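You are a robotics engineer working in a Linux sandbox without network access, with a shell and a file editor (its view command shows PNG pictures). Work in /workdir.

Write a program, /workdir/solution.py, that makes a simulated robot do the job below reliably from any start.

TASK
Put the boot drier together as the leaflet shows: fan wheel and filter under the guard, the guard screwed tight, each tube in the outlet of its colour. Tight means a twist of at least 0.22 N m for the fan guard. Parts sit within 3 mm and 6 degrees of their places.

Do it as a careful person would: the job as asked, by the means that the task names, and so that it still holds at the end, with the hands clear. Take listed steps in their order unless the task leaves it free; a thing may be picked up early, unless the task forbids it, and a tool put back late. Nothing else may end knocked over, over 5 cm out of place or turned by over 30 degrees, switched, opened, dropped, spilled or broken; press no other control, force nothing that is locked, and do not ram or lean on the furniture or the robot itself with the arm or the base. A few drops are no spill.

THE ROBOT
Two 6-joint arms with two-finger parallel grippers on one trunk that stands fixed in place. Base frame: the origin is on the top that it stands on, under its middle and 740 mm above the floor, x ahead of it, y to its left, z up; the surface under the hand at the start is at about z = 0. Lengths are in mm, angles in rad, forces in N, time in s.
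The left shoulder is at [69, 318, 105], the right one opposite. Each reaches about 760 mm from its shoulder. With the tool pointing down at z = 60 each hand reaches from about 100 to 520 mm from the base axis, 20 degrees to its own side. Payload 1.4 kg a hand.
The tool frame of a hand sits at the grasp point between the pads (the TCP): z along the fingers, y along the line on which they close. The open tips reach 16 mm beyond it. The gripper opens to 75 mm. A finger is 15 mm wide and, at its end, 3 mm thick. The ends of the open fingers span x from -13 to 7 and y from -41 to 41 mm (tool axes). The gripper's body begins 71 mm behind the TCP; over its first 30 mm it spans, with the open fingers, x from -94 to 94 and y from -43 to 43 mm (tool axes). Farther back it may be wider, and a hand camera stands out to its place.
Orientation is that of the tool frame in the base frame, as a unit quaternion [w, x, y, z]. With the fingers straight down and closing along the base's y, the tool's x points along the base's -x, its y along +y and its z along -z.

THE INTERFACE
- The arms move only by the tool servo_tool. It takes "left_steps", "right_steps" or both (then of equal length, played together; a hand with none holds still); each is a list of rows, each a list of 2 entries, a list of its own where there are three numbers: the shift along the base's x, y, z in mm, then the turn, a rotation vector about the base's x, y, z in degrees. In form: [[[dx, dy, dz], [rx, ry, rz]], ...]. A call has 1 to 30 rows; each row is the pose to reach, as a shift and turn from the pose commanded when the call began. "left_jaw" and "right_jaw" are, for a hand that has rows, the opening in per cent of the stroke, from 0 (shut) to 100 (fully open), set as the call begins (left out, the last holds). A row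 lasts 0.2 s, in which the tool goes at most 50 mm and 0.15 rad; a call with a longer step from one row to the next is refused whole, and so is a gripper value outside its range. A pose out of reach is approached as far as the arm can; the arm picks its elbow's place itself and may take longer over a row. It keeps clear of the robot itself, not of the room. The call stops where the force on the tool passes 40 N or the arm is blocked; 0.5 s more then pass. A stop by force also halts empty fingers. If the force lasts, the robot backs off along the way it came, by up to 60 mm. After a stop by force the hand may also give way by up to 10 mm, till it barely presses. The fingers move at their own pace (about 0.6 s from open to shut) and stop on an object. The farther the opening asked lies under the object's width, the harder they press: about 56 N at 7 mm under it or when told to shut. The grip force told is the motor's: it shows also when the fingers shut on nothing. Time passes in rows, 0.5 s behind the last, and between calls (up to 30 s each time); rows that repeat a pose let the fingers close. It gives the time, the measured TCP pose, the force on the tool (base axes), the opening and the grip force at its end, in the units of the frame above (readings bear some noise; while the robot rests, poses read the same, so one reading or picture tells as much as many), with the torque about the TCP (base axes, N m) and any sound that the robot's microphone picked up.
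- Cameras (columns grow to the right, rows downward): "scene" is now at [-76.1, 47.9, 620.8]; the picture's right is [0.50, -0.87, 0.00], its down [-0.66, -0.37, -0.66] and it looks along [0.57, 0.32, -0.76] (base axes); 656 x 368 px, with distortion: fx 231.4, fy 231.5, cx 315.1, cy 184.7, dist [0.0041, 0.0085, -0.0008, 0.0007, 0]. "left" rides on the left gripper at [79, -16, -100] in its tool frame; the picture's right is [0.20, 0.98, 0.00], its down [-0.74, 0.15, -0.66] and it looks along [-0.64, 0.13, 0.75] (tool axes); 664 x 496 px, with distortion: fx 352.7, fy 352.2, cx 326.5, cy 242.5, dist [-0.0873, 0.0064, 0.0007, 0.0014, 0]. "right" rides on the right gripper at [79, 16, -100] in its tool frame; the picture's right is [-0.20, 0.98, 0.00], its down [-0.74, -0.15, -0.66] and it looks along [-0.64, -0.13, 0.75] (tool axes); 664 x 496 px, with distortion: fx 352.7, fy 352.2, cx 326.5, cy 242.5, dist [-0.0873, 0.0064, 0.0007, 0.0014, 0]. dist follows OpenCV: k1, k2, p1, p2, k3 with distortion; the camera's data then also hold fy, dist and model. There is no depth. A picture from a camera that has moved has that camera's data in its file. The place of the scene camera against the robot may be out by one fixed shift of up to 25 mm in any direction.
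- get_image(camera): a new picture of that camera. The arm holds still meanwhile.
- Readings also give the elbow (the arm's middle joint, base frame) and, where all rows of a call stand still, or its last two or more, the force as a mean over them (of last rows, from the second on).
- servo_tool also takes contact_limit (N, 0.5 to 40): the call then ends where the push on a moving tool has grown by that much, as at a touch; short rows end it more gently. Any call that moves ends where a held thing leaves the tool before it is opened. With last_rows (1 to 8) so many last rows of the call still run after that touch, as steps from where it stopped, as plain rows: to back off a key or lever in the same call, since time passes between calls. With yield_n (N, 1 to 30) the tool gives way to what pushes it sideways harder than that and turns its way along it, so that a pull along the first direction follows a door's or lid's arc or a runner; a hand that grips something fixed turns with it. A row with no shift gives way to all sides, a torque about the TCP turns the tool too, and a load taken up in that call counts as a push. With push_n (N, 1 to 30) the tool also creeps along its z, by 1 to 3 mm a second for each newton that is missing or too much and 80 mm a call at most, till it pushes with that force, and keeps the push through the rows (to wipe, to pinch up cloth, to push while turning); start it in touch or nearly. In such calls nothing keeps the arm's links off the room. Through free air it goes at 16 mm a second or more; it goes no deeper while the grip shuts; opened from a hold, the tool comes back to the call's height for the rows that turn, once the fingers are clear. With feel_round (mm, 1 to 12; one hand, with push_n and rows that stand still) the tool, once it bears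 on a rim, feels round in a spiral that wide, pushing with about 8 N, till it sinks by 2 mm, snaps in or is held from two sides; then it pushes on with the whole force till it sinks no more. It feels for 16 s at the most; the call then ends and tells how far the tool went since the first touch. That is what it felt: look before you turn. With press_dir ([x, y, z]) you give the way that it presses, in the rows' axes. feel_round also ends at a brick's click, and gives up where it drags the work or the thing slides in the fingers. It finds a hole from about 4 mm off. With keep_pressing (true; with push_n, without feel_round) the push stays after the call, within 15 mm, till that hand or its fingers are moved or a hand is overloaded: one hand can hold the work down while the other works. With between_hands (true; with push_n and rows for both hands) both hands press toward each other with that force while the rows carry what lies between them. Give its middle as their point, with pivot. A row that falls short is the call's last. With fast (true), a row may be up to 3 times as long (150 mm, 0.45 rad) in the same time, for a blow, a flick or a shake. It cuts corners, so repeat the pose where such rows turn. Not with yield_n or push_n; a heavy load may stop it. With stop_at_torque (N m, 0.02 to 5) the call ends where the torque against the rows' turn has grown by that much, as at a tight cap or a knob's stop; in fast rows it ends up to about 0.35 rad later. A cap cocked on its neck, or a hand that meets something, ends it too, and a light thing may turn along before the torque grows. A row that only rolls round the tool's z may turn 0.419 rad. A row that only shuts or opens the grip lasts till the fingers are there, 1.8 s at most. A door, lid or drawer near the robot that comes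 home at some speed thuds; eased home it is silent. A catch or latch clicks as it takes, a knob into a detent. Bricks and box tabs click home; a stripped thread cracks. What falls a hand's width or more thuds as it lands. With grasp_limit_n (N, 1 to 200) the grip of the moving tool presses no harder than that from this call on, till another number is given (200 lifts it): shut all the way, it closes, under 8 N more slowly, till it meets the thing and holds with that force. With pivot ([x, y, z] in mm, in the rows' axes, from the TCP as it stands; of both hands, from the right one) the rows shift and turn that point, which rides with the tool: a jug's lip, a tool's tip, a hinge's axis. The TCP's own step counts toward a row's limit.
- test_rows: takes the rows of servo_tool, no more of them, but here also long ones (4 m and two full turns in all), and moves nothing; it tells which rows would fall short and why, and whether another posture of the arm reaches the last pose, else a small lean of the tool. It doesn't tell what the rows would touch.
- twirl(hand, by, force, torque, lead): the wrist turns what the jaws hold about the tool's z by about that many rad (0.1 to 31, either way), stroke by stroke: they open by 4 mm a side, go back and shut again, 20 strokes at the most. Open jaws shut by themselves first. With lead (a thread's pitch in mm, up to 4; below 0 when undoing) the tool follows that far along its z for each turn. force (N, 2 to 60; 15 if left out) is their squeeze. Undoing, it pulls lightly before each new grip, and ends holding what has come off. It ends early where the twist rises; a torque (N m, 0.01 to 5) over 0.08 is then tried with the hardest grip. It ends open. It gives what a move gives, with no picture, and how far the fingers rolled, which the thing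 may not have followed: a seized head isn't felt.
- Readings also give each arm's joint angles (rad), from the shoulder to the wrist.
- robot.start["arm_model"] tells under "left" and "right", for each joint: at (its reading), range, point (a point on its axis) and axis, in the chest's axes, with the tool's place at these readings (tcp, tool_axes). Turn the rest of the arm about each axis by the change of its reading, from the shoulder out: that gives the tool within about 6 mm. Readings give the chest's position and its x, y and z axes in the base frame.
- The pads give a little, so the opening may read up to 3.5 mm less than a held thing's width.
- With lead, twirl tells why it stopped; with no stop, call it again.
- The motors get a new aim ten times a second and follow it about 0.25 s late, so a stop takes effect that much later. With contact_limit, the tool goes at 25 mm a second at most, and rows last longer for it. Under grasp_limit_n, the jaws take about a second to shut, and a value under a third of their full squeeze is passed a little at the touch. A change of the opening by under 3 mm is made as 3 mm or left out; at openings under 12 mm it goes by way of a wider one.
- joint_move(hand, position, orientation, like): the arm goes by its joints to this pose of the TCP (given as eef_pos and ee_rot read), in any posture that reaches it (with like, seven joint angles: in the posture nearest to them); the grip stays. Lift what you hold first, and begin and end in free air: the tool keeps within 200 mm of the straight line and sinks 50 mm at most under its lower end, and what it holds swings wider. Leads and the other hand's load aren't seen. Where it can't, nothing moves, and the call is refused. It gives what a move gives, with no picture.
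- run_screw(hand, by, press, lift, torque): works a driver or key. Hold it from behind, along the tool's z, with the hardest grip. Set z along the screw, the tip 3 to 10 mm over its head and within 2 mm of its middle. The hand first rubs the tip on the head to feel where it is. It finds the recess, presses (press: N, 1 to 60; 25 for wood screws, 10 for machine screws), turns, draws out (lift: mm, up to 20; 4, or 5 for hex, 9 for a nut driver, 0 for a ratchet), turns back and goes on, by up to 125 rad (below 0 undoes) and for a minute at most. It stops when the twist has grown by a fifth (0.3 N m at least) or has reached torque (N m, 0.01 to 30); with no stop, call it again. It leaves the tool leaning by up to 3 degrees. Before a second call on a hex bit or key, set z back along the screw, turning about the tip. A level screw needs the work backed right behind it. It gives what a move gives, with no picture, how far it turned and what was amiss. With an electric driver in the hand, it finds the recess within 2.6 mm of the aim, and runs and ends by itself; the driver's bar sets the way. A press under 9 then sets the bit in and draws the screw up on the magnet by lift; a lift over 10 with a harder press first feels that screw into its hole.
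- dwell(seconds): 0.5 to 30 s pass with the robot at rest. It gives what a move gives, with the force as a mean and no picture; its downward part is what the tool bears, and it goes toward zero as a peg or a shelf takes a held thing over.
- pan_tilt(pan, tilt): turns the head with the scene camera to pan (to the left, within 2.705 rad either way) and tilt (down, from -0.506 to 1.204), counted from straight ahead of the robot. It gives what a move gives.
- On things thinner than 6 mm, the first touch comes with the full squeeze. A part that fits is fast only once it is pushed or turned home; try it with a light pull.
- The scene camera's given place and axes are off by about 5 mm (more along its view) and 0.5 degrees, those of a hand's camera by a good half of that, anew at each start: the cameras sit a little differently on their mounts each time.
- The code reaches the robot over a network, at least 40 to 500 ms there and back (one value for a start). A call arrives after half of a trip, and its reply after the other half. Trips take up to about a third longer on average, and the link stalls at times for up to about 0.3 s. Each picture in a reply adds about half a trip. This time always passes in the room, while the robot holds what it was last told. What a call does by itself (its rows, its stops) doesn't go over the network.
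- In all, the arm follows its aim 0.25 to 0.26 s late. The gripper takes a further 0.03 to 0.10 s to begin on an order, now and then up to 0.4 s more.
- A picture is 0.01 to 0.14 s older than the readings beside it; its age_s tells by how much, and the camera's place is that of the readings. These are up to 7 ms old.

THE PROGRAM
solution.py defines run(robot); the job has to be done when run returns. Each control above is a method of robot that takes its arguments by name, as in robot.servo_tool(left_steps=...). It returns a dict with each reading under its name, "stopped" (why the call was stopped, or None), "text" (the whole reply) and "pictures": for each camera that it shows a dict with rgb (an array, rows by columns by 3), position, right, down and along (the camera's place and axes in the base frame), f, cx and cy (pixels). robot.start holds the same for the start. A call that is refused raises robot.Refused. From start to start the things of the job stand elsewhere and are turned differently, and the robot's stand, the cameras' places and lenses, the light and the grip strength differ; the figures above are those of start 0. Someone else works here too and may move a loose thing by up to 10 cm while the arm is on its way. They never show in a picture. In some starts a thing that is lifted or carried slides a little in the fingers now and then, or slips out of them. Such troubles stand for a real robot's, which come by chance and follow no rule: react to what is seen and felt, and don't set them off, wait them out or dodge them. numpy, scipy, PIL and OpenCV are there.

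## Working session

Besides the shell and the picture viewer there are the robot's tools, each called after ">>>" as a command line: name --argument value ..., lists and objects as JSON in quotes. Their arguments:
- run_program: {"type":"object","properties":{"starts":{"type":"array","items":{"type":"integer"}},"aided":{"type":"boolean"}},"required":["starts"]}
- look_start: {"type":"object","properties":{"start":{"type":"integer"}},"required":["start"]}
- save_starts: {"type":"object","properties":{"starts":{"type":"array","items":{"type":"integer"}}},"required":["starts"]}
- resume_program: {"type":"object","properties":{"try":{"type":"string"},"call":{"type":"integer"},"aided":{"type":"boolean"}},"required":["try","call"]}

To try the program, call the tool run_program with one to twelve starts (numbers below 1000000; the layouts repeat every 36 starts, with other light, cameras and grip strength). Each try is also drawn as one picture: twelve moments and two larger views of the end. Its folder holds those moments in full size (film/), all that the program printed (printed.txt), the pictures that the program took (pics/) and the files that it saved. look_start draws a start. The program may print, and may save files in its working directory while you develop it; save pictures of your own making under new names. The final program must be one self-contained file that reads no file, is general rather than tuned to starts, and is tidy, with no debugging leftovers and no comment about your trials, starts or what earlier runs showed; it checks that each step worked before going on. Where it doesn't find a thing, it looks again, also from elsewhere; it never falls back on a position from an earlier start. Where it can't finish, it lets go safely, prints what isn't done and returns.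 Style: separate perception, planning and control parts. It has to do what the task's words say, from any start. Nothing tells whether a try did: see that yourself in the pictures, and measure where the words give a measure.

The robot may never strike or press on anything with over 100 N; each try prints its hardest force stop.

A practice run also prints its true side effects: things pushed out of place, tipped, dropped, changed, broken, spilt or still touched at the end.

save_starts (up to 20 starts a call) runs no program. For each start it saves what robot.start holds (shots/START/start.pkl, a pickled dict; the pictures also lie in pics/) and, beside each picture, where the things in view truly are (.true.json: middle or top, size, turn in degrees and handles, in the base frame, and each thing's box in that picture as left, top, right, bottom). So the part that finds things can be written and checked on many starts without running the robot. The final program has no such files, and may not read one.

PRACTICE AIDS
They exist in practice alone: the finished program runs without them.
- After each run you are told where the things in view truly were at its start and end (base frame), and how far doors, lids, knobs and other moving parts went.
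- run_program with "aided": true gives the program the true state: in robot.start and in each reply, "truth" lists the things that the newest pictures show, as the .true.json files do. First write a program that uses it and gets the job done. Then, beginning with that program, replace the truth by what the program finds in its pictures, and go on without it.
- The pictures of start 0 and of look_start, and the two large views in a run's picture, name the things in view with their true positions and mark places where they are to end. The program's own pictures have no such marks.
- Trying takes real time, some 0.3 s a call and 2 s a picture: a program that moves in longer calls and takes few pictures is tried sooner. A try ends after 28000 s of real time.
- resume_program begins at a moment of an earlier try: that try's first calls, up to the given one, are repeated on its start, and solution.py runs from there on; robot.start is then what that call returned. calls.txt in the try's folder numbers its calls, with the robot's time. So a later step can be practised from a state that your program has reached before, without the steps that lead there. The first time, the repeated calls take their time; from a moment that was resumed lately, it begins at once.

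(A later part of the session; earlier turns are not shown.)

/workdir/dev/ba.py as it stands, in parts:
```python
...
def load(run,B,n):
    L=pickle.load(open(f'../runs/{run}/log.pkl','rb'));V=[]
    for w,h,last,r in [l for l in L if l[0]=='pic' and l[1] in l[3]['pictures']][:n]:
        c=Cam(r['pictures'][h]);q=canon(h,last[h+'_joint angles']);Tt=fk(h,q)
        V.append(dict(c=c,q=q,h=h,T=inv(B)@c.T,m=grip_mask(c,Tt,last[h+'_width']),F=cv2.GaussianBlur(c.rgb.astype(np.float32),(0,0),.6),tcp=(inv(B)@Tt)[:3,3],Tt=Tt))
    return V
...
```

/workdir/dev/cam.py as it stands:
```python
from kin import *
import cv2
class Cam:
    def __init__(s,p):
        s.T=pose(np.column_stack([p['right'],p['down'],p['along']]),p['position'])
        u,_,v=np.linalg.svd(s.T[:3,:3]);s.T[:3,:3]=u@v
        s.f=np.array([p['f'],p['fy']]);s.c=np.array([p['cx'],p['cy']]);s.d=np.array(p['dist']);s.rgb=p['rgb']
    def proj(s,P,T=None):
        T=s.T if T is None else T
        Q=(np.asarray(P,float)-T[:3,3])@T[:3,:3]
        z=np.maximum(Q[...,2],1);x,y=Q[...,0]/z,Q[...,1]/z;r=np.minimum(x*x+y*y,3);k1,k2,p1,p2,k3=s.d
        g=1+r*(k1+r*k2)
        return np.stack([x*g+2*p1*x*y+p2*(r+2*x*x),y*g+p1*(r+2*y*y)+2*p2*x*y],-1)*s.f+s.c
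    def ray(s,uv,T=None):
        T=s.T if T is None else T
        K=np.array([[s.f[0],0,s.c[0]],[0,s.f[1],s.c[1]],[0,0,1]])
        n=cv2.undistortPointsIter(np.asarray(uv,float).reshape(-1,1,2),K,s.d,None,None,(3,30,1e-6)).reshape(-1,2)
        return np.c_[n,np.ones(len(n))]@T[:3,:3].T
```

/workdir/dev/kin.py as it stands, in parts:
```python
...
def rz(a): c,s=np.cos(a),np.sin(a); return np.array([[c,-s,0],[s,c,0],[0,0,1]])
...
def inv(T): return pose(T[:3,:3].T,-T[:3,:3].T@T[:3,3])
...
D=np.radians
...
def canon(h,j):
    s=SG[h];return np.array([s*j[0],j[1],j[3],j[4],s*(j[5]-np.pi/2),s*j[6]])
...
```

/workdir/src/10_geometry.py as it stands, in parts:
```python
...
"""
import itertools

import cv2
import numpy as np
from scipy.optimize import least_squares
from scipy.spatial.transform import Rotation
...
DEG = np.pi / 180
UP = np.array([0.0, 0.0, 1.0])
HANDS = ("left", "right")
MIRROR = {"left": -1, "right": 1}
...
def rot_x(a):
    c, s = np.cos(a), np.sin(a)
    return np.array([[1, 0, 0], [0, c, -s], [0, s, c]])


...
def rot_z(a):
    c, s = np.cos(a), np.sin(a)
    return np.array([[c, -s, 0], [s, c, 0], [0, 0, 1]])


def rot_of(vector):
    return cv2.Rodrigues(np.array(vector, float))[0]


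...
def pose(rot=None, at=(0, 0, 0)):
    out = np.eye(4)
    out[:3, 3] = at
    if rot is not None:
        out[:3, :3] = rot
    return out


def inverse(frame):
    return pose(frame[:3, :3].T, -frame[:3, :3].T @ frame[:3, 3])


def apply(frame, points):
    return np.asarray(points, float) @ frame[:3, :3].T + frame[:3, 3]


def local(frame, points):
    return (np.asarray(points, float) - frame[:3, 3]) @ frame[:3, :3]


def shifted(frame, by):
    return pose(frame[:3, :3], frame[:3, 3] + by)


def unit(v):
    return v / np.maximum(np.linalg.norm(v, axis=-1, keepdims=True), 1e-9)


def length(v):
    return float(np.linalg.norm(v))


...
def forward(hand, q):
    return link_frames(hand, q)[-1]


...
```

View /workdir/pics/a.png

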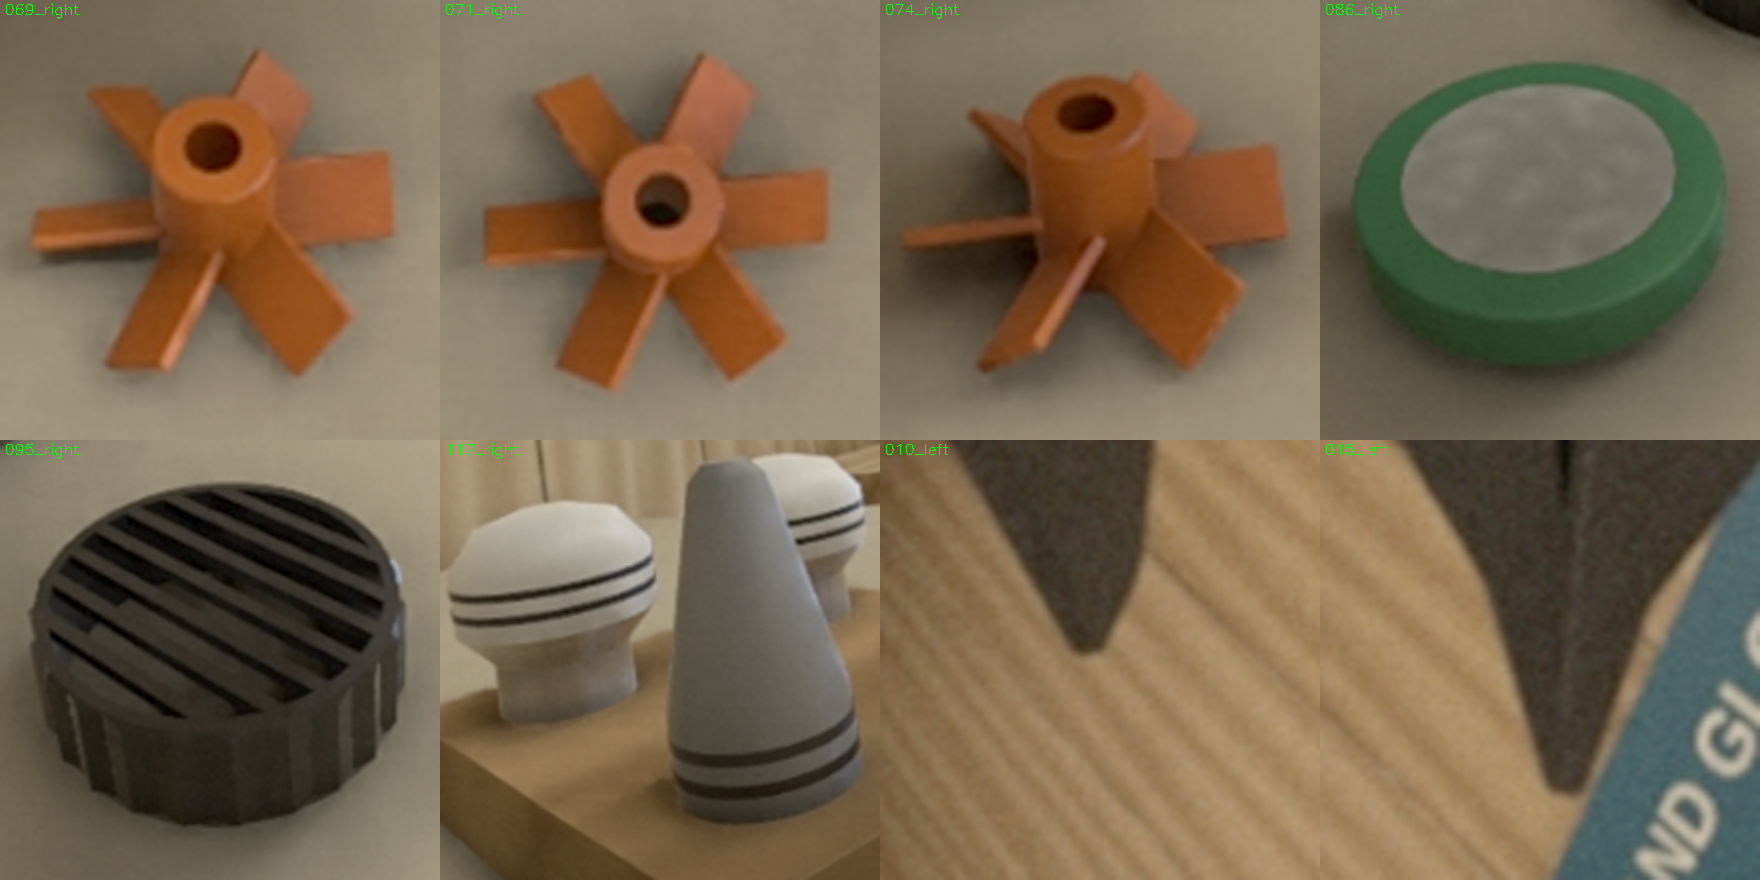

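```bash
cd /workdir/dev; cat > col.py <<'E'
from cam import *
import json
np.set_printoptions(suppress=True,linewidth=170,precision=2)
sizes={}
rows=[];offs=[];rel={}
for s in range(36):
    d=pickle.load(open(f'../shots/{s}/start.pkl','rb'));c=Cam(d['pictures']['scene'])
    T=json.load(open(f'../shots/{s}/pics/000_scene.true.json'))['things']
    for t in T: sizes.setdefault(t['name'],set()).add(tuple(t['size']))
    f=[t for t in T if t['name']=='air filter'][0];p=np.array(f['centre'])
    th=np.linspace(0,6.28,60);P=np.vstack([np.c_[p[0]+r*np.cos(th),p[1]+r*np.sin(th),0*th] for r in (50,70,90,110)])
    uv=c.proj(P).round().astype(int);tab=np.median(c.rgb[uv[:,1],uv[:,0]],0)
    L=np.log((c.rgb+8.)/(tab+8));u=c.proj(p+[0,0,4]);g=np.clip(L[...,1]-L[...,0]-.15,0,.3)
    yy,xx=np.mgrid[:368,:656];g=g*(np.hypot(xx-u[0],yy-u[1])<24);m=np.array([(g*xx).sum(),(g*yy).sum()])/g.sum()
    r=c.ray(m)[0];X=c.T[:3,3]+r*(10-c.T[2,3])/r[2]
    print(s,tab,np.log(tab[[0,2]]/tab[1]),(X-p)[:2],c.T[:3,3],c.f[0],d['pictures']['left']['f'])
    b=[t for t in T if t['name']=='blower base']
    if b:
        B=inv(pose(rz(D(b[0]['yaw'])),b[0]['centre']))
        for t in T: rel.setdefault(t['name'],[]).append([*(B@[*t['centre'],1])[:2],(t['yaw']-b[0]['yaw']+180)%360-180])
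print(sizes)
for k,v in rel.items(): print(k,np.min(v,0),np.max(v,0))
E
python3 col.py
```

```text
0 [138. 120.  96.] [ 0.14 -0.22] [-10.52   5.57] [-76.1  47.9 620.8] 231.4 352.7
1 [181.  165.5 133. ] [ 0.09 -0.22] [11.36 23.01] [-66.4  25.3 621.2] 240.6 352.7
2 [130. 111.  83.] [ 0.16 -0.29] [12.94 14.79] [-86.7  58.2 617.1] 260.0 352.7
3 [117. 111.  86.] [ 0.05 -0.26] [-15.17   9.44] [-72.   31.3 616.8] 278.7 352.7
4 [135.  120.   92.5] [ 0.12 -0.26] [-8.41 -2.81] [-77.4 -27.4 609.7] 278.7 352.7
5 [124.  109.5  82. ] [ 0.12 -0.29] [-27.83  11.39] [-79.3   2.2 603.6] 260.8 352.7
6 [146.5 119.5  89. ] [ 0.2  -0.29] [11.35  9.06] [-74.5 -22.6 611.2] 291.9 352.7
7 [123.  105.5  81. ] [ 0.15 -0.26] [11.49  6.82] [-63.6  -4.3 620.8] 228.2 352.7
8 [108.  94.  73.] [ 0.14 -0.25] [ 2.12 12.14] [-72.4  31.6 616.4] 291.7 352.7
9 [162. 139. 103.] [ 0.15 -0.3 ] [-19.94  -2.58] [-97.   66.  614.2] 291.9 352.7
10 [153.  149.  123.5] [ 0.03 -0.19] [-9.73  4.57] [-72.5   1.4 610.2] 253.0 352.7
11 [146.  131.  102.5] [ 0.11 -0.25] [ 6.98 -6.81] [-65.5  33.1 625.7] 266.7 352.7
12 [123.  111.5  86. ] [ 0.1  -0.26] [-23.98   8.8 ] [-69.3 -26.6 618.2] 281.7 352.7
13 [151. 132. 102.] [ 0.13 -0.26] [8.06 9.11] [-75.2  39.2 616.9] 258.4 352.7
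14 [117.  102.5  81. ] [ 0.13 -0.24] [12.34  4.56] [-79.9   0.1 603.1] 262.6 352.7
15 [109.  94.  76.] [ 0.15 -0.21] [  4.43 -10.15] [-75.8  17.9 608.7] 244.8 352.7
16 [141. 124.  95.] [ 0.13 -0.27] [  0.56 -10.99] [-75.3  38.4 616.4] 230.2 352.7
17 [119.  113.   89.5] [ 0.05 -0.23] [-22.27   2.84] [-75.7  20.7 609.5] 305.8 352.7
18 [98.5 89.  69. ] [ 0.1  -0.25] [ -0.06 -18.56] [-107.3   73.3  613.3] 220.7 352.7
19 [156. 140. 111.] [ 0.11 -0.23] [-23.13   5.05] [-90.8  49.2 607.6] 289.8 352.7
20 [135. 119. 100.] [ 0.13 -0.17] [-13.11 -13.07] [-76.3  27.8 611. ] 301.4 352.7
21 [142. 129. 101.] [ 0.1  -0.24] [11.45  9.67] [-71.1 -37.8 620.9] 258.4 352.7
22 [113.   94.   72.5] [ 0.18 -0.26] [-10.86   8.38] [-74.3  26.9 612.8] 281.3 352.7
23 [118. 109.  87.] [ 0.08 -0.23] [-0.51  3.12] [-85.9  43.6 608.6] 275.4 352.7
24 [98.5 88.5 65. ] [ 0.11 -0.31] [-19.1    3.58] [-73.9   4.2 608.9] 248.8 352.7
25 [157.5 132.   95.5] [ 0.18 -0.32] [20.69  2.51] [-66.7 -21.8 619.8] 231.9 352.7
26 [108.  96.  75.] [ 0.12 -0.25] [12.47 18.76] [-61.    2.6 624.3] 299.1 352.7
27 [130.5 110.   80. ] [ 0.17 -0.32] [-16.46  12.73] [-78.2 -31.6 610.5] 246.2 352.7
28 [121. 108.  81.] [ 0.11 -0.29] [-25.16  17.8 ] [-82.7  52.2 616.6] 291.2 352.7
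29 [116. 102.  79.] [ 0.13 -0.26] [-18.25  -1.74] [-104.1   59.8  604.7] 303.7 352.7
30 [171.5 154.  120. ] [ 0.11 -0.25] [4.18 8.33] [-73.6 -12.9 610.1] 280.8 352.7
31 [132. 124.  95.] [ 0.06 -0.27] [-18.88  -6.5 ] [-63.3   5.5 621.2] 293.8 352.7
32 [161. 146. 110.] [ 0.1  -0.28] [-11.65  13.11] [-71.1 -12.6 612.6] 317.4 352.7
33 [122.  105.5  83. ] [ 0.15 -0.24] [-12.55  -4.6 ] [-85.5  63.3 622.4] 234.6 352.7
34 [142.5 124.   94. ] [ 0.14 -0.28] [-20.87 -10.76] [-71.2 -33.4 618.7] 245.2 352.7
35 [129.  113.5  82. ] [ 0.13 -0.33] [ -8.06 -18.04] [-84.4  61.4 622.1] 226.9 352.7
{'fan wheel': {(43.0, 42.0, 20.0)}, 'air filter': {(52.0, 52.0, 12.0)}, 'charcoal pot': {(24.0, 24.0, 30.0)}, 'glove tube': {(30.0, 29.0, 70.0)}, 'glove nozzle': {(32.0, 32.0, 71.0)}, 'boot tube': {(30.0, 29.0, 100.0)}, 'boot nozzle': {(48.0, 48.0, 62.0)}, 'fan guard': {(60.0, 57.0, 19.0)}, 'nozzle holder': {(130.0, 140.0, 22.0)}, 'tube board': {(130.0, 140.0, 21.0)}, 'leaflet': {(420.0, 193.0, 265.0)}, 'blower base': {(340.0, 120.0, 70.0)}}
fan wheel [-156.98 -185.97  -27.  ] [ -30.41 -106.07   19.  ]
air filter [ -19.09 -169.71  -22.  ] [  36.77 -106.77   21.  ]
charcoal pot [-214.25 -234.76  -40.  ] [231.22  21.92  34.  ]
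glove tube [-389.62 -183.85  -32.  ] [-234.05   72.12   33.  ]
glove nozzle [ 251.02 -218.5   -35.  ] [398.81  43.84  39.  ]
boot tube [-407.29 -112.43  -32.  ] [-236.17  146.37   33.  ]
boot nozzle [ 249.61 -152.74  -35.  ] [392.44 125.16  39.  ]
fan guard [ -27.58 -191.63  -22.  ] [ 104.65 -113.14   27.  ]
blower base [-0.  0.  0.] [0. 0. 0.]
tube board [-356.38 -132.23  -32.  ] [-270.11   96.17   33.  ]
nozzle holder [ 292.74 -151.32  -16.  ] [348.6   74.25  38.  ]
leaflet [-115.26  217.08  -20.  ] [134.35 333.05   9.  ]
```

```bash
cd /workdir/src; sed -i 's/^from scipy.optimize import least_squares/from scipy.spatial import ConvexHull/' 10_geometry.py
cat > 20_solids.py <<'E'
# ======================================================================================
# Models: solids, the things of the job, and the robot's own body
# ======================================================================================


class Round:
    """A solid of revolution about z, given by its counter-clockwise section in (r, z).

    marks are circles (r, z) at which the colour changes; plain lists the faces of the
    section that do not have the solid's colour.
    """

    CELL = 0.25

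    def __init__(self, section, colour=None, marks=(), plain=()):
        self.section = np.array(section, float)
        self.colour, self.marks = colour, marks
        self.sides = np.roll(self.section, -1, 0) - self.section
        self.normals = unit(self.sides[:, ::-1] * [1, -1])
        self.radius, self.high = self.section.max(0)
        self.low = self.section[:, 1].min()
        self.middle = UP * (self.low + self.high) / 2
        self.extent = np.hypot(self.radius, (self.high - self.low) / 2)
        self._table = self._distance_table()
        self.skin, self.skin_normals, faces = self._skin()
        self.painted = ~np.isin(faces, plain)

    def _distance_table(self):
        grid = np.stack(np.meshgrid(np.arange(0, self.radius + 1, self.CELL),
                                    np.arange(self.low - 1, self.high + 1, self.CELL),
                                    indexing="ij"), -1)
        nearest = np.full(grid.shape[:2], np.inf)
        inside = np.zeros(grid.shape[:2], bool)
        for start, side in zip(self.section, self.sides):
            if start[0] == 0 and side[0] == 0:
                continue
            away = grid - start
            along = np.clip(away @ side / (side @ side), 0, 1)
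            nearest = np.minimum(nearest, np.linalg.norm(away - along[..., None] * side, axis=-1))
            if side[1]:
                share = (away[..., 1] + 1e-4) / side[1]
                inside ^= (share >= 0) & (share < 1) & (away[..., 0] < share * side[0])
        return np.where(inside, -nearest, nearest)

    def _skin(self, spacing=4.5):
        points, normals, faces = [], [], []
        for face, (start, side, normal) in enumerate(zip(self.section, self.sides, self.normals)):
            for r, z in start + spread(length(side), spacing)[:, None] * side:
                if r > 0:
                    out = compass(2 * np.pi * spread(2 * np.pi * r, spacing))
                    points.append(out * r + UP * z)
                    normals.append(out * normal[0] + UP * normal[1])
                    faces += [face] * len(out)
        return np.vstack(points), np.vstack(normals), faces

    def distance(self, points):
        """The signed distance of points from the surface."""
        r, z = np.hypot(points[..., 0], points[..., 1]), points[..., 2]
        near_r, near_z = np.minimum(r, self.radius), np.clip(z, self.low, self.high)
        inner = self._table[np.rint(near_r / self.CELL).astype(int),
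                            np.rint((near_z - self.low + 1) / self.CELL).astype(int)]
        outer = np.hypot(r - near_r, z - near_z)
        return np.where(outer > 0, np.hypot(outer, np.maximum(inner, 0)), inner)

    def hides(self, points, eye):
        """Which points the solid hides from the eye."""
        way = unit(eye - points)
        along = ((self.middle - points) * way).sum(1)
        half = np.sqrt(np.maximum(self.extent ** 2 + along ** 2
                                  - ((self.middle - points) ** 2).sum(1), 0))
        start, end = np.maximum(along - half, 0), along + half
        hidden = end > start
        steps = np.linspace(start[hidden], end[hidden], int(self.extent * 1.5), axis=1)
        on_ray = points[hidden, None] + way[hidden, None] * steps[..., None]
        hidden[hidden] = (self.distance(on_ray) < -0.3).any(1)
        return hidden

    def outline(self, eye, spacing):
        """Points and tangents of the contours and colour marks as seen from the eye."""
        points, tangents = [np.empty((0, 3))], [np.empty((0, 3))]
        before = np.roll(self.normals, 1, 0)
        circles = [(corner, (a, b)) for corner, a, b in zip(self.section, before, self.normals)
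                   if corner[0] > 0 and a[0] * b[1] > a[1] * b[0]]
        for (r, z), faces in circles + [(mark, None) for mark in self.marks]:
            out = compass(2 * np.pi * spread(2 * np.pi * r, min(spacing, r / 2)))
            ring = out * r + UP * z
            keep = slice(None)
            if faces:
                a, b = (((out * n[0] + UP * n[1]) * (eye - ring)).sum(1) for n in faces)
                keep = a * b < 0
            points.append(ring[keep])
            tangents.append(out[keep][:, [1, 0, 2]] * [-1, 1, 0])
        eye_r, eye_angle = max(np.hypot(eye[0], eye[1]), 1e-6), np.arctan2(eye[1], eye[0])
        for start, side, normal in zip(self.section, self.sides, self.normals):
            if normal[0] > 0.05 and length(side) > spacing / 2:
                r, z = (start + spread(length(side), spacing)[:, None] * side).T
                cosine = (r - normal[1] * (eye[2] - z) / normal[0]) / eye_r
                keep = abs(cosine) < 1
                for sign in (-1, 1):
                    out = compass(eye_angle + sign * np.arccos(cosine[keep]))
                    points.append(out * r[keep, None] + UP * z[keep, None])
                    tangents.append(unit(out * side[0] + UP * side[1]))
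        return np.vstack(points), np.vstack(tangents)


class Convex:
    """The convex hull of some corners."""

    def __init__(self, corners, colour=None, spacing=12.0):
        self.corners, self.colour = np.array(corners, float), colour
        hull = ConvexHull(self.corners)
        self.planes = np.unique(hull.equations.round(5), axis=0)
        self.middle = (self.corners.min(0) + self.corners.max(0)) / 2
        self.extent = np.linalg.norm(self.corners - self.middle, axis=1).max()
        self.edges = []
        for face, neighbours in enumerate(hull.neighbors):
            for corner, other in enumerate(neighbours):
                a, b = hull.equations[[face, other], :3]
                if other > face and a @ b < 0.9999:
                    self.edges.append((*self.corners[np.delete(hull.simplices[face], corner)], a, b))
        self.skin, self.skin_normals = self._skin(hull, spacing)
        self.painted = np.ones(len(self.skin), bool)

    def _skin(self, hull, spacing):
        points, normals = [], []
        for (a, b, c), plane in zip(self.corners[hull.simplices], hull.equations):
            u, v = np.meshgrid(spread(length(b - a), spacing), spread(length(c - a), spacing))
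            keep = u + v <= 1
            points.append(a + u[keep, None] * (b - a) + v[keep, None] * (c - a))
            normals.append(np.tile(plane[:3], (keep.sum(), 1)))
        return np.vstack(points), np.vstack(normals)

    def cloud(self, spacing):
        """Points on the faces, edges and corners."""
        rims = [a + spread(length(b - a), spacing)[:, None] * (b - a) for a, b, _, _ in self.edges]
        return np.vstack([self.skin, self.corners, *rims])

    def distance(self, points):
        """The signed distance of points from the surface; too small near edges."""
        return (points @ self.planes[:, :3].T + self.planes[:, 3]).max(-1)

    def hides(self, points, eye):
        """Which points the solid hides from the eye."""
        height = points @ self.planes[:, :3].T + self.planes[:, 3] + 0.3
        rate = (eye - points) @ self.planes[:, :3].T + 1e-9
        crossing = -height / rate
        return (np.where(rate < 0, crossing, 0).max(1).clip(0)
                < np.where(rate > 0, crossing, 1).min(1).clip(max=1))

    def outline(self, eye, spacing):
        """Points and tangents of the contour as seen from the eye."""
        points, tangents = [np.empty((0, 3))], [np.empty((0, 3))]
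        for a, b, one, other in self.edges:
            if (one @ (eye - a)) * (other @ (eye - a)) < 0:
                shares = spread(length(b - a), spacing)
                points.append(a + shares[:, None] * (b - a))
                tangents.append(np.tile(unit(b - a), (len(shares), 1)))
        return np.vstack(points), np.vstack(tangents)


def spread(total, spacing):
    """Even shares between 0 and 1 that lie about spacing apart on a stretch of total."""
    count = max(1, int(round(total / spacing)))
    return (np.arange(count) + 0.5) / count


def compass(angles):
    return np.stack([np.cos(angles), np.sin(angles), np.zeros_like(angles)], -1)


def box_corners(xs, ys, zs, bevel=0.0):
    corners = np.array(list(itertools.product(xs, ys, zs)), float)
    inward = np.sign(corners.mean(0) - corners) * bevel
    return np.vstack([corners + inward * (1 - axis) for axis in np.eye(3)]) if bevel else corners


def sleeve(inner, outer, low, high, colour=None):
    return Round([(inner, low), (outer, low), (outer, high), (inner, high)], colour)


E
cat > 25_things.py <<'E'
class Kind:
    """A kind of thing: its solids, each with its offset, and how it can be held.

    grips lists (height of the grasp point on the axis, width there), the best first.
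    """

    def __init__(self, name, solids, grips=(), tracked=True):
        self.name, self.grips, self.tracked = name, grips, tracked
        pairs = [solid if isinstance(solid, tuple) else (solid, (0, 0)) for solid in solids]
        self.pieces = [(solid, np.array([*at, 0.0])) for solid, at in pairs]
        self.skin = np.vstack([solid.skin + at for solid, at in self.pieces])
        self.height = self.skin[:, 2].max()
        self.radius = np.hypot(self.skin[:, 0], self.skin[:, 1]).max()


class Thing:
    """A thing in the room with its estimated pose; the origin is the middle of its foot."""

    def __init__(self, kind, frame):
        self.kind, self.frame = kind, frame
        self.fitted = False

    @property
    def foot(self):
        return self.frame[:3, 3]

    @property
    def middle(self):
        return apply(self.frame, UP * self.kind.height / 2)

    def pieces(self, frame=None):
        frame = self.frame if frame is None else frame
        return [(solid, frame @ pose(at=at)) for solid, at in self.kind.pieces]


def fan_blades():
    blade = box_corners((6, 21.3), (-5.2, 5.2), (-0.7, 0.7)) @ rot_x(-45 * DEG).T + UP * 5
    return [Convex(blade @ rot_z(k * np.pi / 3).T, "orange", 4.0) for k in range(6)]


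DECK = 46.0
WELL_AT, WELL_TOP = (0.0, 0.9), 70.0
SOCKETS_AT, SOCKET_TOP = ((-108.2, -32.6), (108.2, -32.6)), 54.4
BOOT_OUTLETS_AT = ((-77.5, 27.0), (77.5, 27.0))
GLOVE_OUTLETS_AT, OUTLET_TOP = ((-140.8, 27.0), (140.8, 27.0)), 65.5
RACK_PITCH = 70.0

BASE = Kind("blower base", [
    Convex(box_corners((-169.6, 169.6), (-59.5, 59.5), (0, DECK), 2.3), "dark"),
    (sleeve(24.0, 26.4, DECK, WELL_TOP), WELL_AT),
    (Round([(0, DECK), (2.2, DECK), (2.2, 62), (0, 62)]), WELL_AT),
    *[(sleeve(12.4, 15.4, DECK, SOCKET_TOP), at) for at in SOCKETS_AT],
    *[(sleeve(15.6, 19.05, DECK, OUTLET_TOP, "blue"), at) for at in BOOT_OUTLETS_AT],
    *[(sleeve(15.6, 19.05, DECK, OUTLET_TOP, "yellow"), at) for at in GLOVE_OUTLETS_AT]])
WHEEL = Kind("fan wheel", [
    Round([(2.9, 0), (6.6, 0), (6.6, 20), (2.9, 20)], "orange", [(2.9, 20)], [3]), *fan_blades()])
FILTER = Kind("air filter", [
    Round([(0, 0), (23, 0), (23, 4), (26, 4), (26, 11.4), (25.4, 12), (19, 12), (0, 12)],
          "green", [(19, 12)], [0, 6])])
GUARD = Kind("fan guard", [
    Round([(26.8, 0), (29.5, 0), (29.5, 17), (28.5, 19), (0, 19), (0, 17), (26.8, 17)], "dark")])
POT = Kind("charcoal pot", [
    Round([(0, 0), (11, 0), (12, 1), (12, 29), (11, 30), (9, 30), (0, 30)], "red", [(9, 30)], [5])])
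BOOT_TUBE = Kind("boot tube", [sleeve(12.5, 14.8, 0, 100, "blue")])
GLOVE_TUBE = Kind("glove tube", [sleeve(12.5, 14.8, 0, 70, "yellow")])
BOOT_NOZZLE = Kind("boot nozzle", [
    Round([(0, 0), (12, 0), (12, 16), (16, 16), (16, 28), (24, 40), (24, 50), (18, 58), (8, 62),
           (0, 62)], "white", [(24, z) for z in (42, 44, 47, 49)], [0, 2, 3, 4, 5])])
GLOVE_NOZZLE = Kind("glove nozzle", [
    Round([(0, 0), (12, 0), (12, 16), (16, 16), (16, 34), (6, 68), (4, 71), (0, 71)],
          "grey", [(16, z) for z in (21, 24, 27, 30)], [0, 2, 3])])
TUBE_BOARD = Kind("tube board", [Convex(box_corners((-65, 65), (-70, 70), (0, 10)), "wood")],
                  tracked=False)
NOZZLE_HOLDER = Kind("nozzle holder", [Convex(box_corners((-65, 65), (-70, 70), (0, 22)), "wood")],
                     tracked=False)

FINGER = [(7, 0, 16), (-7, 0, 16), (7, 3, 16), (-7, 3, 16), (7, 0, -75), (7, 26, -75), (7, 26, -58),
          (-94, 0, -75), (-94, 36, -75), (-94, 36, -55), (-94, 0, -55)]
FINGERS = [Convex(np.array(FINGER) * [1, side, 1]) for side in (-1, 1)]
PALM = Convex(box_corners((-96, 7), (-55, 55), (-100, -70)))


def gripper_pieces(tool, width):
    return [(PALM, tool)] + [(finger, tool @ pose(at=(0, side * width / 2, 0)))
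                             for finger, side in zip(FINGERS, (-1, 1))]


E
cat > 30_view.py <<'E'
# ======================================================================================
# Perception: pictures
# ======================================================================================


class View:
    """One picture with its lens; frame is the camera's estimated pose."""

    def __init__(self, picture):
        self.rgb = picture["rgb"]
        self.focal = np.array([picture["f"], picture.get("fy", picture["f"])])
        self.centre = np.array([picture["cx"], picture["cy"]])
        self.distortion = np.array(picture.get("dist", np.zeros(5)), float)
        u, _, v = np.linalg.svd(np.column_stack([picture[k] for k in ("right", "down", "along")]))
        self.told = self.frame = pose(u @ v, picture["position"])
        self.size = np.array(self.rgb.shape[1::-1])
        self.covered = np.zeros(self.rgb.shape[:2], np.uint8)
        self.smooth = cv2.GaussianBlur(self.rgb.astype(np.float32), (0, 0), 0.7)
        self.table_colour = np.array([140.0, 125.0, 97.0])
        self._likeness = {}

    def project(self, points, frame=None):
        p = local(self.frame if frame is None else frame, points)
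        depth = np.maximum(p[..., 2], 1.0)
        x, y = p[..., 0] / depth, p[..., 1] / depth
        rr = np.minimum(x * x + y * y, 3.0)
        k1, k2, p1, p2, k3 = self.distortion
        gain = 1 + rr * (k1 + rr * (k2 + rr * k3)) + 2 * np.clip(p1 * y + p2 * x, -0.1, 0.1)
        return np.stack([x * gain + p2 * rr, y * gain + p1 * rr], -1) * self.focal + self.centre

    def on_level(self, pixels, height):
        """Where the rays through the pixels meet a level plane."""
        lens = np.array([[self.focal[0], 0, self.centre[0]], [0, self.focal[1], self.centre[1]],
                         [0, 0, 1]])
        flat = cv2.undistortPoints(np.array(pixels, float).reshape(-1, 1, 2), lens, self.distortion)
        rays = np.c_[flat[:, 0], np.ones(len(flat))] @ self.frame[:3, :3].T
        return self.frame[:3, 3] + rays * (height - self.frame[2, 3]) / rays[:, 2:].clip(max=-1e-3)

    def cover(self, corners, margin):
        """Marks the hull of some points as hidden by the robot."""
        pixels = self.project(corners).clip(-5000, 5000).astype(np.int32)
        hull = cv2.convexHull(pixels)
        cv2.fillConvexPoly(self.covered, hull, 1)
        cv2.polylines(self.covered, [hull], True, 1, 2 * margin + 1)

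    def shows(self, pixels):
        inside = ((pixels > 3) & (pixels < self.size - 4)).all(-1)
        at = np.where(inside[..., None], pixels + 0.5, 0).astype(int)
        return inside & (self.covered[at[..., 1], at[..., 0]] == 0)

    def edges_near(self, pixels, normals, reach):
        """The offset along each normal of the likeliest edge, and its contrast."""
        steps = np.arange(-reach - 1, reach + 1.01, 0.5)
        line = pixels[:, None] + normals[:, None] * steps[:, None]
        across = normals[:, None, ::-1] * [-1.2, 1.2]
        colours = sum(sample(self.smooth, line + k * across) for k in (-1, 0, 1)) / 3
        slope = np.linalg.norm(colours[:, 2:] - colours[:, :-2], axis=2)
        level = colours.mean((1, 2))
        before, here, after, steps = slope[:, :-2], slope[:, 1:-1], slope[:, 2:], steps[2:-2]
        merit = (here >= np.maximum(before, after)) * np.sqrt(here) * np.exp(-0.5 * (steps / reach) ** 2)
        best = np.arange(len(pixels)), merit.argmax(1)
        bend = np.minimum(before[best] - 2 * here[best] + after[best], -1e-9)
        found = merit[best] > 0
        return ((steps[best[1]] + 0.25 * (before[best] - after[best]) / bend) * found,
                here[best] * found / (level + 40))


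def sample(image, pixels):
    """The image at a two-dimensional array of pixels."""
    return cv2.remap(image, pixels.astype(np.float32), None, cv2.INTER_LINEAR,
                     borderMode=cv2.BORDER_REPLICATE)


def unhidden(points, eye, pieces):
    """Which points no solid hides from the eye."""
    free = np.ones(len(points), bool)
    way = unit(points - eye)
    for solid, frame in pieces:
        middle = apply(frame, solid.middle) - eye
        near = free & (middle @ middle - (way @ middle) ** 2 < solid.extent ** 2)
        if near.any():
            free[near] = ~solid.hides(local(frame, points[near]), local(frame, eye))
    return free


class Outline:
    """The visible contour of some solids in a view: points, pixels and picture normals."""

    def __init__(self, view, camera, pieces, blockers):
        eye = camera[:3, 3]
        points, tangents = [], []
        for solid, frame in pieces:
            own_eye = local(frame, eye)
            spacing = max(3 * length(own_eye - solid.middle) / view.focal[0], solid.extent / 30)
            p, t = solid.outline(own_eye, min(spacing, solid.extent / 6))
            points.append(apply(frame, p))
            tangents.append(t @ frame[:3, :3].T)
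        points, tangents = np.vstack(points), np.vstack(tangents)
        pixels = view.project(points, camera)
        keep = view.shows(pixels)
        keep[keep] = unhidden(points[keep], eye, blockers)
        self.share = keep.mean()
        self.points, self.pixels = points[keep], pixels[keep]
        along = unit(view.project(self.points + 0.1 * tangents[keep], camera) - self.pixels)
        self.normals = along[:, ::-1] * [-1, 1]


E
cd ../dev; cat > lib.py <<'E'
import glob,pickle,json,time,sys
exec(compile(''.join(open(f).read() for f in sorted(glob.glob('/workdir/src/[1-8]*.py'))),'sol','exec'))
from scipy.optimize import least_squares
np.set_printoptions(suppress=True,linewidth=170,precision=2)
def show(view,pixels,box=None,S=440,turn=True,gamma=.7):
    if box is None:
        lo,hi=pixels.min(0),pixels.max(0);c=(lo+hi)/2;h=(hi-lo).max()/2+12
    else: c,h=np.array(box[:2]),box[2]
    k=S/(2*h);M=np.array([[k,0,S/2-k*c[0]],[0,k,S/2-k*c[1]]])
    im=cv2.warpAffine(view.rgb,M,(S,S),flags=cv2.INTER_CUBIC);im=(255*(im/255.)**gamma).astype(np.uint8)
    for u in pixels@M[:,:2].T+M[:,2]: cv2.circle(im,tuple(np.round(u*8).astype(int).tolist()),8,(255,0,255),-1,cv2.LINE_AA,3)
    return im[::-1,::-1].copy() if turn else im
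def sheet(ims,cols,f='/workdir/pics/a.png'):
    ims=list(ims)
    while len(ims)%cols: ims.append(ims[0]*0)
    cv2.imwrite(f,np.vstack([np.hstack(ims[i:i+cols]) for i in range(0,len(ims),cols)])[...,::-1])
E
cat > fing.py <<'E'
from lib import *
from kin import canon
V=[]
for s in range(36):
    d=pickle.load(open(f'../shots/{s}/start.pkl','rb'))
    for h in HANDS:
        v=View(d['pictures'][h]);X=inverse(forward(h,canon(h,d['arm_model'][h]['at'])))@v.told
        g=v.smooth.mean(2);tips=[]
        for side in(-1,1):
            u=v.project([7,side*39,14],X);x0,y0=(u-45).astype(int)
            c=v.smooth[y0:y0+110,x0:x0+90];ref=np.median(v.smooth[y0+100:y0+125,x0+45+side*22-5:x0+45+side*22+5].reshape(-1,3),0)
            m=(np.linalg.norm(c-ref,axis=2)<55).astype(np.uint8);n,l,st,_=cv2.connectedComponentsWithStats(m)
            k=1+st[1:,4].argmax();yy,xx=np.nonzero(l==k);tips.append([xx[yy<yy.min()+2].mean()+x0,yy.min()+y0,(yy<yy.min()+2).sum()])
        V.append((h,X,np.array(tips),v))
for h in HANDS:
    X=np.mean([v[1] for v in V if v[0]==h],0);print(np.array2string(X,precision=5),np.std([v[1] for v in V if v[0]==h],0).max(0))
    T=np.array([v[2] for v in V if v[0]==h]);T=T[(T[:,:,2]<20).all(1)];print(len(T),np.median(T,0),T.std(0))
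    print([V[0][3].project([7,s*39,16],X) for s in(-1,1)],[V[0][3].project([7,s*39,10],X) for s in(-1,1)])
print(set((tuple(v[3].focal),tuple(v[3].centre)) for v in V))
E
python3 fing.py
```

```text
[[   0.20279   -0.73854   -0.64299   78.62175]
 [   0.97922    0.15301    0.13309  -16.46736]
 [   0.00009   -0.65661    0.75423 -100.13707]
 [   0.         0.         0.         1.     ]] [0.   0.   0.   0.47]
13 [[224.5  174.     8.  ]
 [424.69 208.    13.  ]] [[20.72 16.71  3.56]
 [15.74 13.79  3.65]]
[array([228.95, 171.09]), array([425.37, 205.64])] [array([225.41, 179.38]), array([428.64, 214.51])]
[[  -0.203     -0.73848   -0.64299   78.71186]
 [   0.97918   -0.15308   -0.13332   16.36071]
 [   0.00002   -0.65666    0.75418 -100.32445]
 [   0.         0.         0.         1.     ]] [0.   0.   0.   0.26]
27 [[224.77 206.    10.  ]
 [426.5  174.    10.  ]] [[23.14 10.76  4.24]
 [ 9.12  4.47  2.17]]
[array([228.39, 205.55]), array([424.59, 170.85])] [array([225.14, 214.4 ]), array([428.14, 179.13])]
{((np.float64(352.7), np.float64(352.2)), (np.float64(326.5), np.float64(242.5)))}
```

```bash
cd /workdir/dev; cat > col2.py <<'E'
from lib import *
K={k.name:k for k in (WHEEL,FILTER,GUARD,POT,BOOT_TUBE,GLOVE_TUBE,BOOT_NOZZLE,GLOVE_NOZZLE,TUBE_BOARD,NOZZLE_HOLDER,BASE)}
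C={}
for s in range(36):
    d=pickle.load(open(f'../shots/{s}/start.pkl','rb'));v=View(d['pictures']['scene'])
    T=[t for t in json.load(open(f'../shots/{s}/pics/000_scene.true.json'))['things'] if t['name'] in K]
    B=[t for t in T if 'box' in t and t['size'][0]<70]
    P=np.array([t['centre'] for t in B]);U=np.array([np.reshape(t['box'],(2,2)).mean(0) for t in B])
    fr=lambda x:pose(rot_of(x[3:]/600)@v.told[:3,:3],v.told[:3,3]+x[:3])
    r=least_squares(lambda x:np.r_[(v.project(P,fr(x))-U).ravel(),x[:3]/30,x[3:]/8],np.zeros(6));v.frame=fr(r.x)
    if s<8: print(s,r.x,np.abs(r.fun).mean())
    th=[Thing(K[t['name']],pose(rot_z(t['yaw']*DEG),[*t['centre'][:2],t['foot_top_z'][0]])) for t in T]
    p=[t for t in th if t.kind is FILTER][0].foot
    tab=np.median(sample(v.smooth,v.project(np.array([p+compass(np.linspace(0,6.3,50))*r for r in (50,70,90)]))).reshape(-1,3),0)
    bl=[p for t in th for p in t.pieces()]
    for t in th:
        for so,f in t.pieces():
            if so.colour:
                P=apply(f,so.skin);k=so.painted&((so.skin_normals@f[:3,:3].T*unit(v.frame[:3,3]-P)).sum(1)>.5)
                P=P[k];P=P[unhidden(P,v.frame[:3,3],bl)]
                if len(P):
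                    c=np.log((np.median(sample(v.smooth,v.project(P)[None])[0],0)+8)/(tab+8))
                    C.setdefault(t.kind.name+' '+so.colour,[]).append([c[0]-c[1],c[2]-c[1],c[1]])
for k,c in C.items(): print(k.ljust(22),*np.percentile(c,[10,50,90],axis=0).T)
E
python3 col2.py
```

```text
0 [ 12.97 -13.08  -6.83   6.97   7.28  -1.33] 0.5851936285245497
1 [ -2.02 -19.17 -13.01   1.41   6.2   -2.04] 0.5256892495207606
2 [ -5.7  -11.12 -17.04   2.5    2.85  -0.03] 0.47618741172385015
3 [ 15.58 -17.59  -6.54   8.16   2.38  -0.78] 0.47468203592281466
4 [11.46  7.27 -7.14 -6.31  5.05  5.67] 0.37572841664723206
5 [ 29.32 -14.11 -13.     7.71   2.43  -2.33] 0.5225413261333403
6 [ 3.17  0.24 -4.5  -6.98 14.52  0.31] 0.6436292897939495
7 [-5.71 -3.18 -5.52 -2.93  8.73  4.57] 0.43550134933502854
fan wheel orange       [0.2  0.4  0.59] [-0.53 -0.24 -0.08] [-0.74 -0.47 -0.22]
air filter green       [-0.44 -0.36 -0.28] [-0.16 -0.13 -0.1 ] [-0.27 -0.21 -0.13]
charcoal pot red       [0.39 0.56 0.66] [-0.03  0.03  0.06] [-1.   -0.8  -0.61]
glove tube yellow      [-0.01  0.17  0.19] [-1.15 -0.98 -0.09] [-0.45 -0.24 -0.12]
glove nozzle grey      [-0.1  -0.06  0.03] [0.01 0.18 0.24] [-0.53 -0.19  0.02]
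boot tube blue         [-0.53 -0.46 -0.16] [0.32 0.56 0.62] [-0.9  -0.71 -0.55]
boot nozzle white      [-0.07 -0.06 -0.04] [0.09 0.13 0.14] [0.27 0.36 0.5 ]
fan guard dark         [-0.05 -0.03 -0.01] [0.04 0.06 0.11] [-1.12 -1.03 -0.87]
nozzle holder wood     [0.08 0.14 0.16] [-0.2  -0.19 -0.06] [-1.01 -0.28 -0.13]
tube board wood        [-0.05  0.14  0.18] [-0.26 -0.21  0.13] [-1.02 -0.47 -0.32]
blower base dark       [-0.07 -0.06 -0.04] [0.1  0.15 0.17] [-0.89 -0.78 -0.74]
blower base blue       [-0.58 -0.5  -0.37] [0.47 0.57 0.62] [-1.27 -1.06 -0.85]
blower base yellow     [0.01 0.13 0.18] [-0.81 -0.65 -0.01] [-0.99 -0.62 -0.17]
```

```bash
cd /workdir/src; python3 - <<'E'
s=open('30_view.py').read()
s=s.replace('''class View:
''','''# Colours are told by log(red / green), log(blue / green) and log(green), each less the table's.
HUES = {"red": (6, 24, 0.3), "orange": (-36, 20, 0.45), "yellow": (-80, 17, 0.42),
        "green": (-162, 35, 0.2), "blue": (132, 26, 0.42)}
SHADES = {"dark": ((-0.06, 0.12), 0.24, -9.0, -0.5), "grey": ((-0.09, 0.21), 0.15, -0.7, 0.15),
          "white": ((-0.07, 0.15), 0.14, 0.16, 9.0), "wood": ((0.17, -0.25), 0.17, -1.2, 0.1)}


def ramp(value, soft):
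    return np.clip(0.5 + value / soft, 0, 1)


class View:
''')
s=s.replace('''    def edges_near(''','''    def balance(self, table_pixels):
        """Takes the table's colour from those of the pixels that can be table."""
        pixels = table_pixels[self.shows(table_pixels)]
        if len(pixels) < 30:
            return
        colours = sample(self.smooth, pixels[None])[0] + 1
        red, blue = np.log(colours[:, [0, 2]] / colours[:, 1:2]).T
        beige = (abs(red - 0.12) < 0.14) & (abs(blue + 0.26) < 0.15) & (colours[:, 1] > 70)
        if beige.sum() >= 30:
            self.table_colour = np.median(colours[beige], 0)
            self._likeness = {}

    def likeness(self, colour):
        """For each pixel, from 0 to 1, how well it has the named colour."""
        if colour not in self._likeness:
            logs = np.log((self.smooth + 8) / (self.table_colour + 8).astype(np.float32))
            red, blue, light = logs[..., 0] - logs[..., 1], logs[..., 2] - logs[..., 1], logs[..., 1]
            if colour in HUES:
                hue, width, least = HUES[colour]
                off = abs((np.degrees(np.arctan2(blue, red)) - hue + 180) % 360 - 180)
                like = ramp(width - off, 12) * ramp(np.hypot(red, blue) - least, 0.2)
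            else:
                tint, width, low, high = SHADES[colour]
                like = (ramp(width - np.hypot(red - tint[0], blue - tint[1]), 0.08)
                        * ramp(np.minimum(light - low, high - light), 0.2))
            self._likeness[colour] = like.astype(np.float32)
        return self._likeness[colour]

    @functools.cached_property
    def gradients(self):
        """The products xx, xy and yy of the relative colour gradients."""
        level = 8 * (cv2.blur(self.smooth.mean(2), (7, 7)) + 40)[..., None]
        gx, gy = (cv2.Sobel(self.smooth, cv2.CV_32F, *order) / level for order in ((1, 0), (0, 1)))
        return np.dstack([(gx * gx).sum(2), (gx * gy).sum(2), (gy * gy).sum(2)])

    def edginess(self, pixels, normals):
        """From 0 to 1, how clearly an edge with that normal runs through each pixel."""
        xx, xy, yy = np.moveaxis(sample(self.gradients, pixels), -1, 0)
        across = xx * normals[..., 0] ** 2 + 2 * xy * normals.prod(-1) + yy * normals[..., 1] ** 2
        clear = np.sqrt(np.maximum(across - 5 * (xx + yy - across), 0))
        return clear / (clear + 0.06)

    def edges_near(''')
open('30_view.py','w').write(s)
s=open('10_geometry.py').read()
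s=s.replace("import itertools\n","import functools\nimport itertools\n")
open('10_geometry.py','w').write(s)
E
cd ../dev; cat > fing.py <<'E'
from lib import *
from kin import canon
N='xs zt xb yi0 yo0 yi1 yo1 xr yi2 yo2 yo3'.split();g=np.array([7,14.5,-7,0,3,2,17,-62,0,24,3.])
def corners(g,side):
    xs,zt,xb,yi0,yo0,yi1,yo1,xr,yi2,yo2,yo3=g
    return (np.array([(xs,yi0,zt),(xs,yo0,zt),(xb,yi0,zt),(xb,yo3,zt),(xs,yi1,-40),(xs,yo1,-40),(xr,yi2,-40),(xr,yo2,-40)])+[0,37.5,0])*[1,side,1]
V=[]
for s in range(36):
    d=pickle.load(open(f'../shots/{s}/start.pkl','rb'))
    for h in HANDS:
        v=View(d['pictures'][h]);X=inverse(forward(h,canon(h,d['arm_model'][h]['at'])))@v.told;X[:3,3]=[78.7,16.4*MIRROR[h],-100.25]
        V.append(dict(v=v,X=X,t=np.zeros(3),h=h))
def outl(g,v):
    pc=[(Convex(corners(g,s)),pose()) for s in(-1,1)];o=Outline(v['v'],shifted(v['X'],v['t']),pc,[])
    k=o.points[:,2]>-14;return o.points[k],o.pixels[k],o.normals[k]
for v in V:
    P,u,n=outl(g,v);G=np.array(list(itertools.product(*[np.arange(-5,5.1,.7)]*3)))
    sc=v['v'].edginess(v['v'].project(P[None]-G[:,None],v['X']),n).mean(1);v['t']=G[sc.argmax()]
print(np.mean([v['t'] for v in V],0),np.std([v['t'] for v in V],0))
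ims=[]
for h in HANDS:
  for side in (-1,1):
    acc=[]
    for v in V:
        if v['h']==h:
            c=v['v'].project([5,side*41,3],shifted(v['X'],v['t']));acc.append(show(v['v'],outl(g,v)[1],[*c,45],450).astype(float))
    ims.append(np.median(acc,0).astype(np.uint8))
sheet(ims,4)
E
time python3 fing.py
```

```text
[ 1.17 -0.05  4.08] [2.1  1.72 1.69]
real	0m8.252s
user	0m7.029s
sys	0m1.744s
```

View /workdir/pics/a.png

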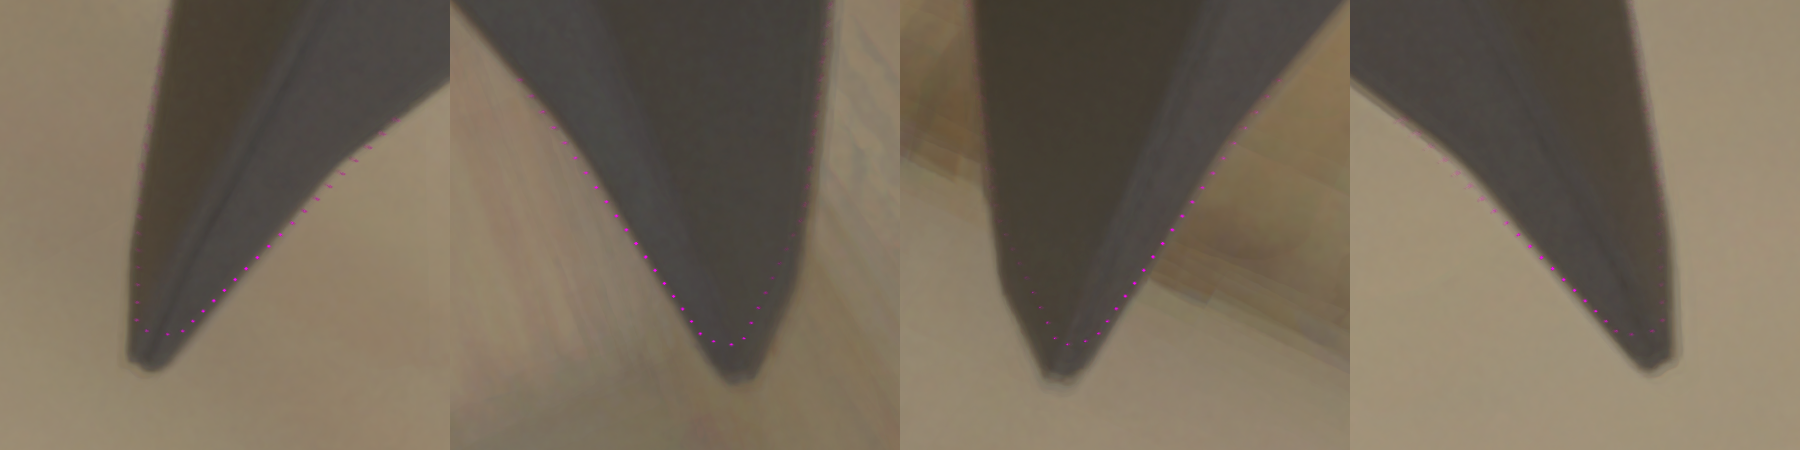

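```bash
cd /workdir/dev; python3 - <<'E'
s=open('fing.py').read()
s=s.replace("[7,14.5,-7,0,3,2,17,-62,0,24,3.]","[7,15,-7,0,3,2,13,-60,0,20,3.]")
s=s.replace("ims=[]\n","""def res(g,t,v,E):
    r=[]
    for s,e in zip((-1,1),E):
        u=v['v'].project(corners(g,s),shifted(v['X'],t));H=ConvexHull(u).equations;r.append((e@H[:,:2].T+H[:,2]).max(1))
    return np.concatenate(r)
g0=g.copy();ng=len(g)
for w in (6,6,5,4,4,3,3,2,2,2):
    H=np.zeros((ng+3*len(V),)*2);b=np.zeros(len(H));rs=[]
    for j,v in enumerate(V):
        P,u,n=outl(g,v);d,c=v['v'].edges_near(u,n,w);e=u+n*d[:,None];E=[e[(c>.1)&(P[:,1]*s>0)] for s in(-1,1)]
        r=res(g,v['t'],v,E);J=np.array([res(g+.01*k,v['t'],v,E)-r for k in np.eye(ng)]+[res(g,v['t']+.01*k,v,E)-r for k in np.eye(3)]).T/.01
        W=1/(1+(r/(w/4))**2);ix=np.r_[:ng,ng+3*j:ng+3*j+3];H[np.ix_(ix,ix)]+=J.T@(J*W[:,None]);b[ix]+=J.T@(W*r);rs.append(np.median(abs(r)))
    x0=np.r_[g-g0,np.concatenate([v['t'] for v in V])];pr=np.r_[np.full(ng,.05),np.full(3*len(V),.25)];pr[[0,2,3]]=30
    x=-np.linalg.solve(H+np.diag(pr),b+pr*x0);g=g+x[:ng]
    for j,v in enumerate(V): v['t']=v['t']+x[ng+3*j:ng+3*j+3]
print(dict(zip(N,g.round(2).tolist())),np.percentile(rs,[10,50,90,100]))
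for h in HANDS: print(np.mean([v['t'] for v in V if v['h']==h],0),np.std([v['t'] for v in V if v['h']==h],0))
print(V[9]['t'])
ims=[]
""")
open('fing.py','w').write(s)
E
python3 fing.py
```

```text
[ 0.41 -0.04  3.26] [2.22 1.69 1.73]
{'xs': 6.21, 'zt': 14.78, 'xb': -6.3, 'yi0': -0.04, 'yo0': 2.66, 'yi1': 2.0, 'yo1': 12.89, 'xr': -54.29, 'yi2': 2.15, 'yo2': 20.0, 'yo3': 3.0} [0.15 0.18 0.25 0.27]
[0.18 0.44 0.23] [2.17 1.61 2.42]
[ 0.07 -0.36 -0.22] [2.76 1.76 2.62]
[ 4.27 -1.14 -2.23]
```

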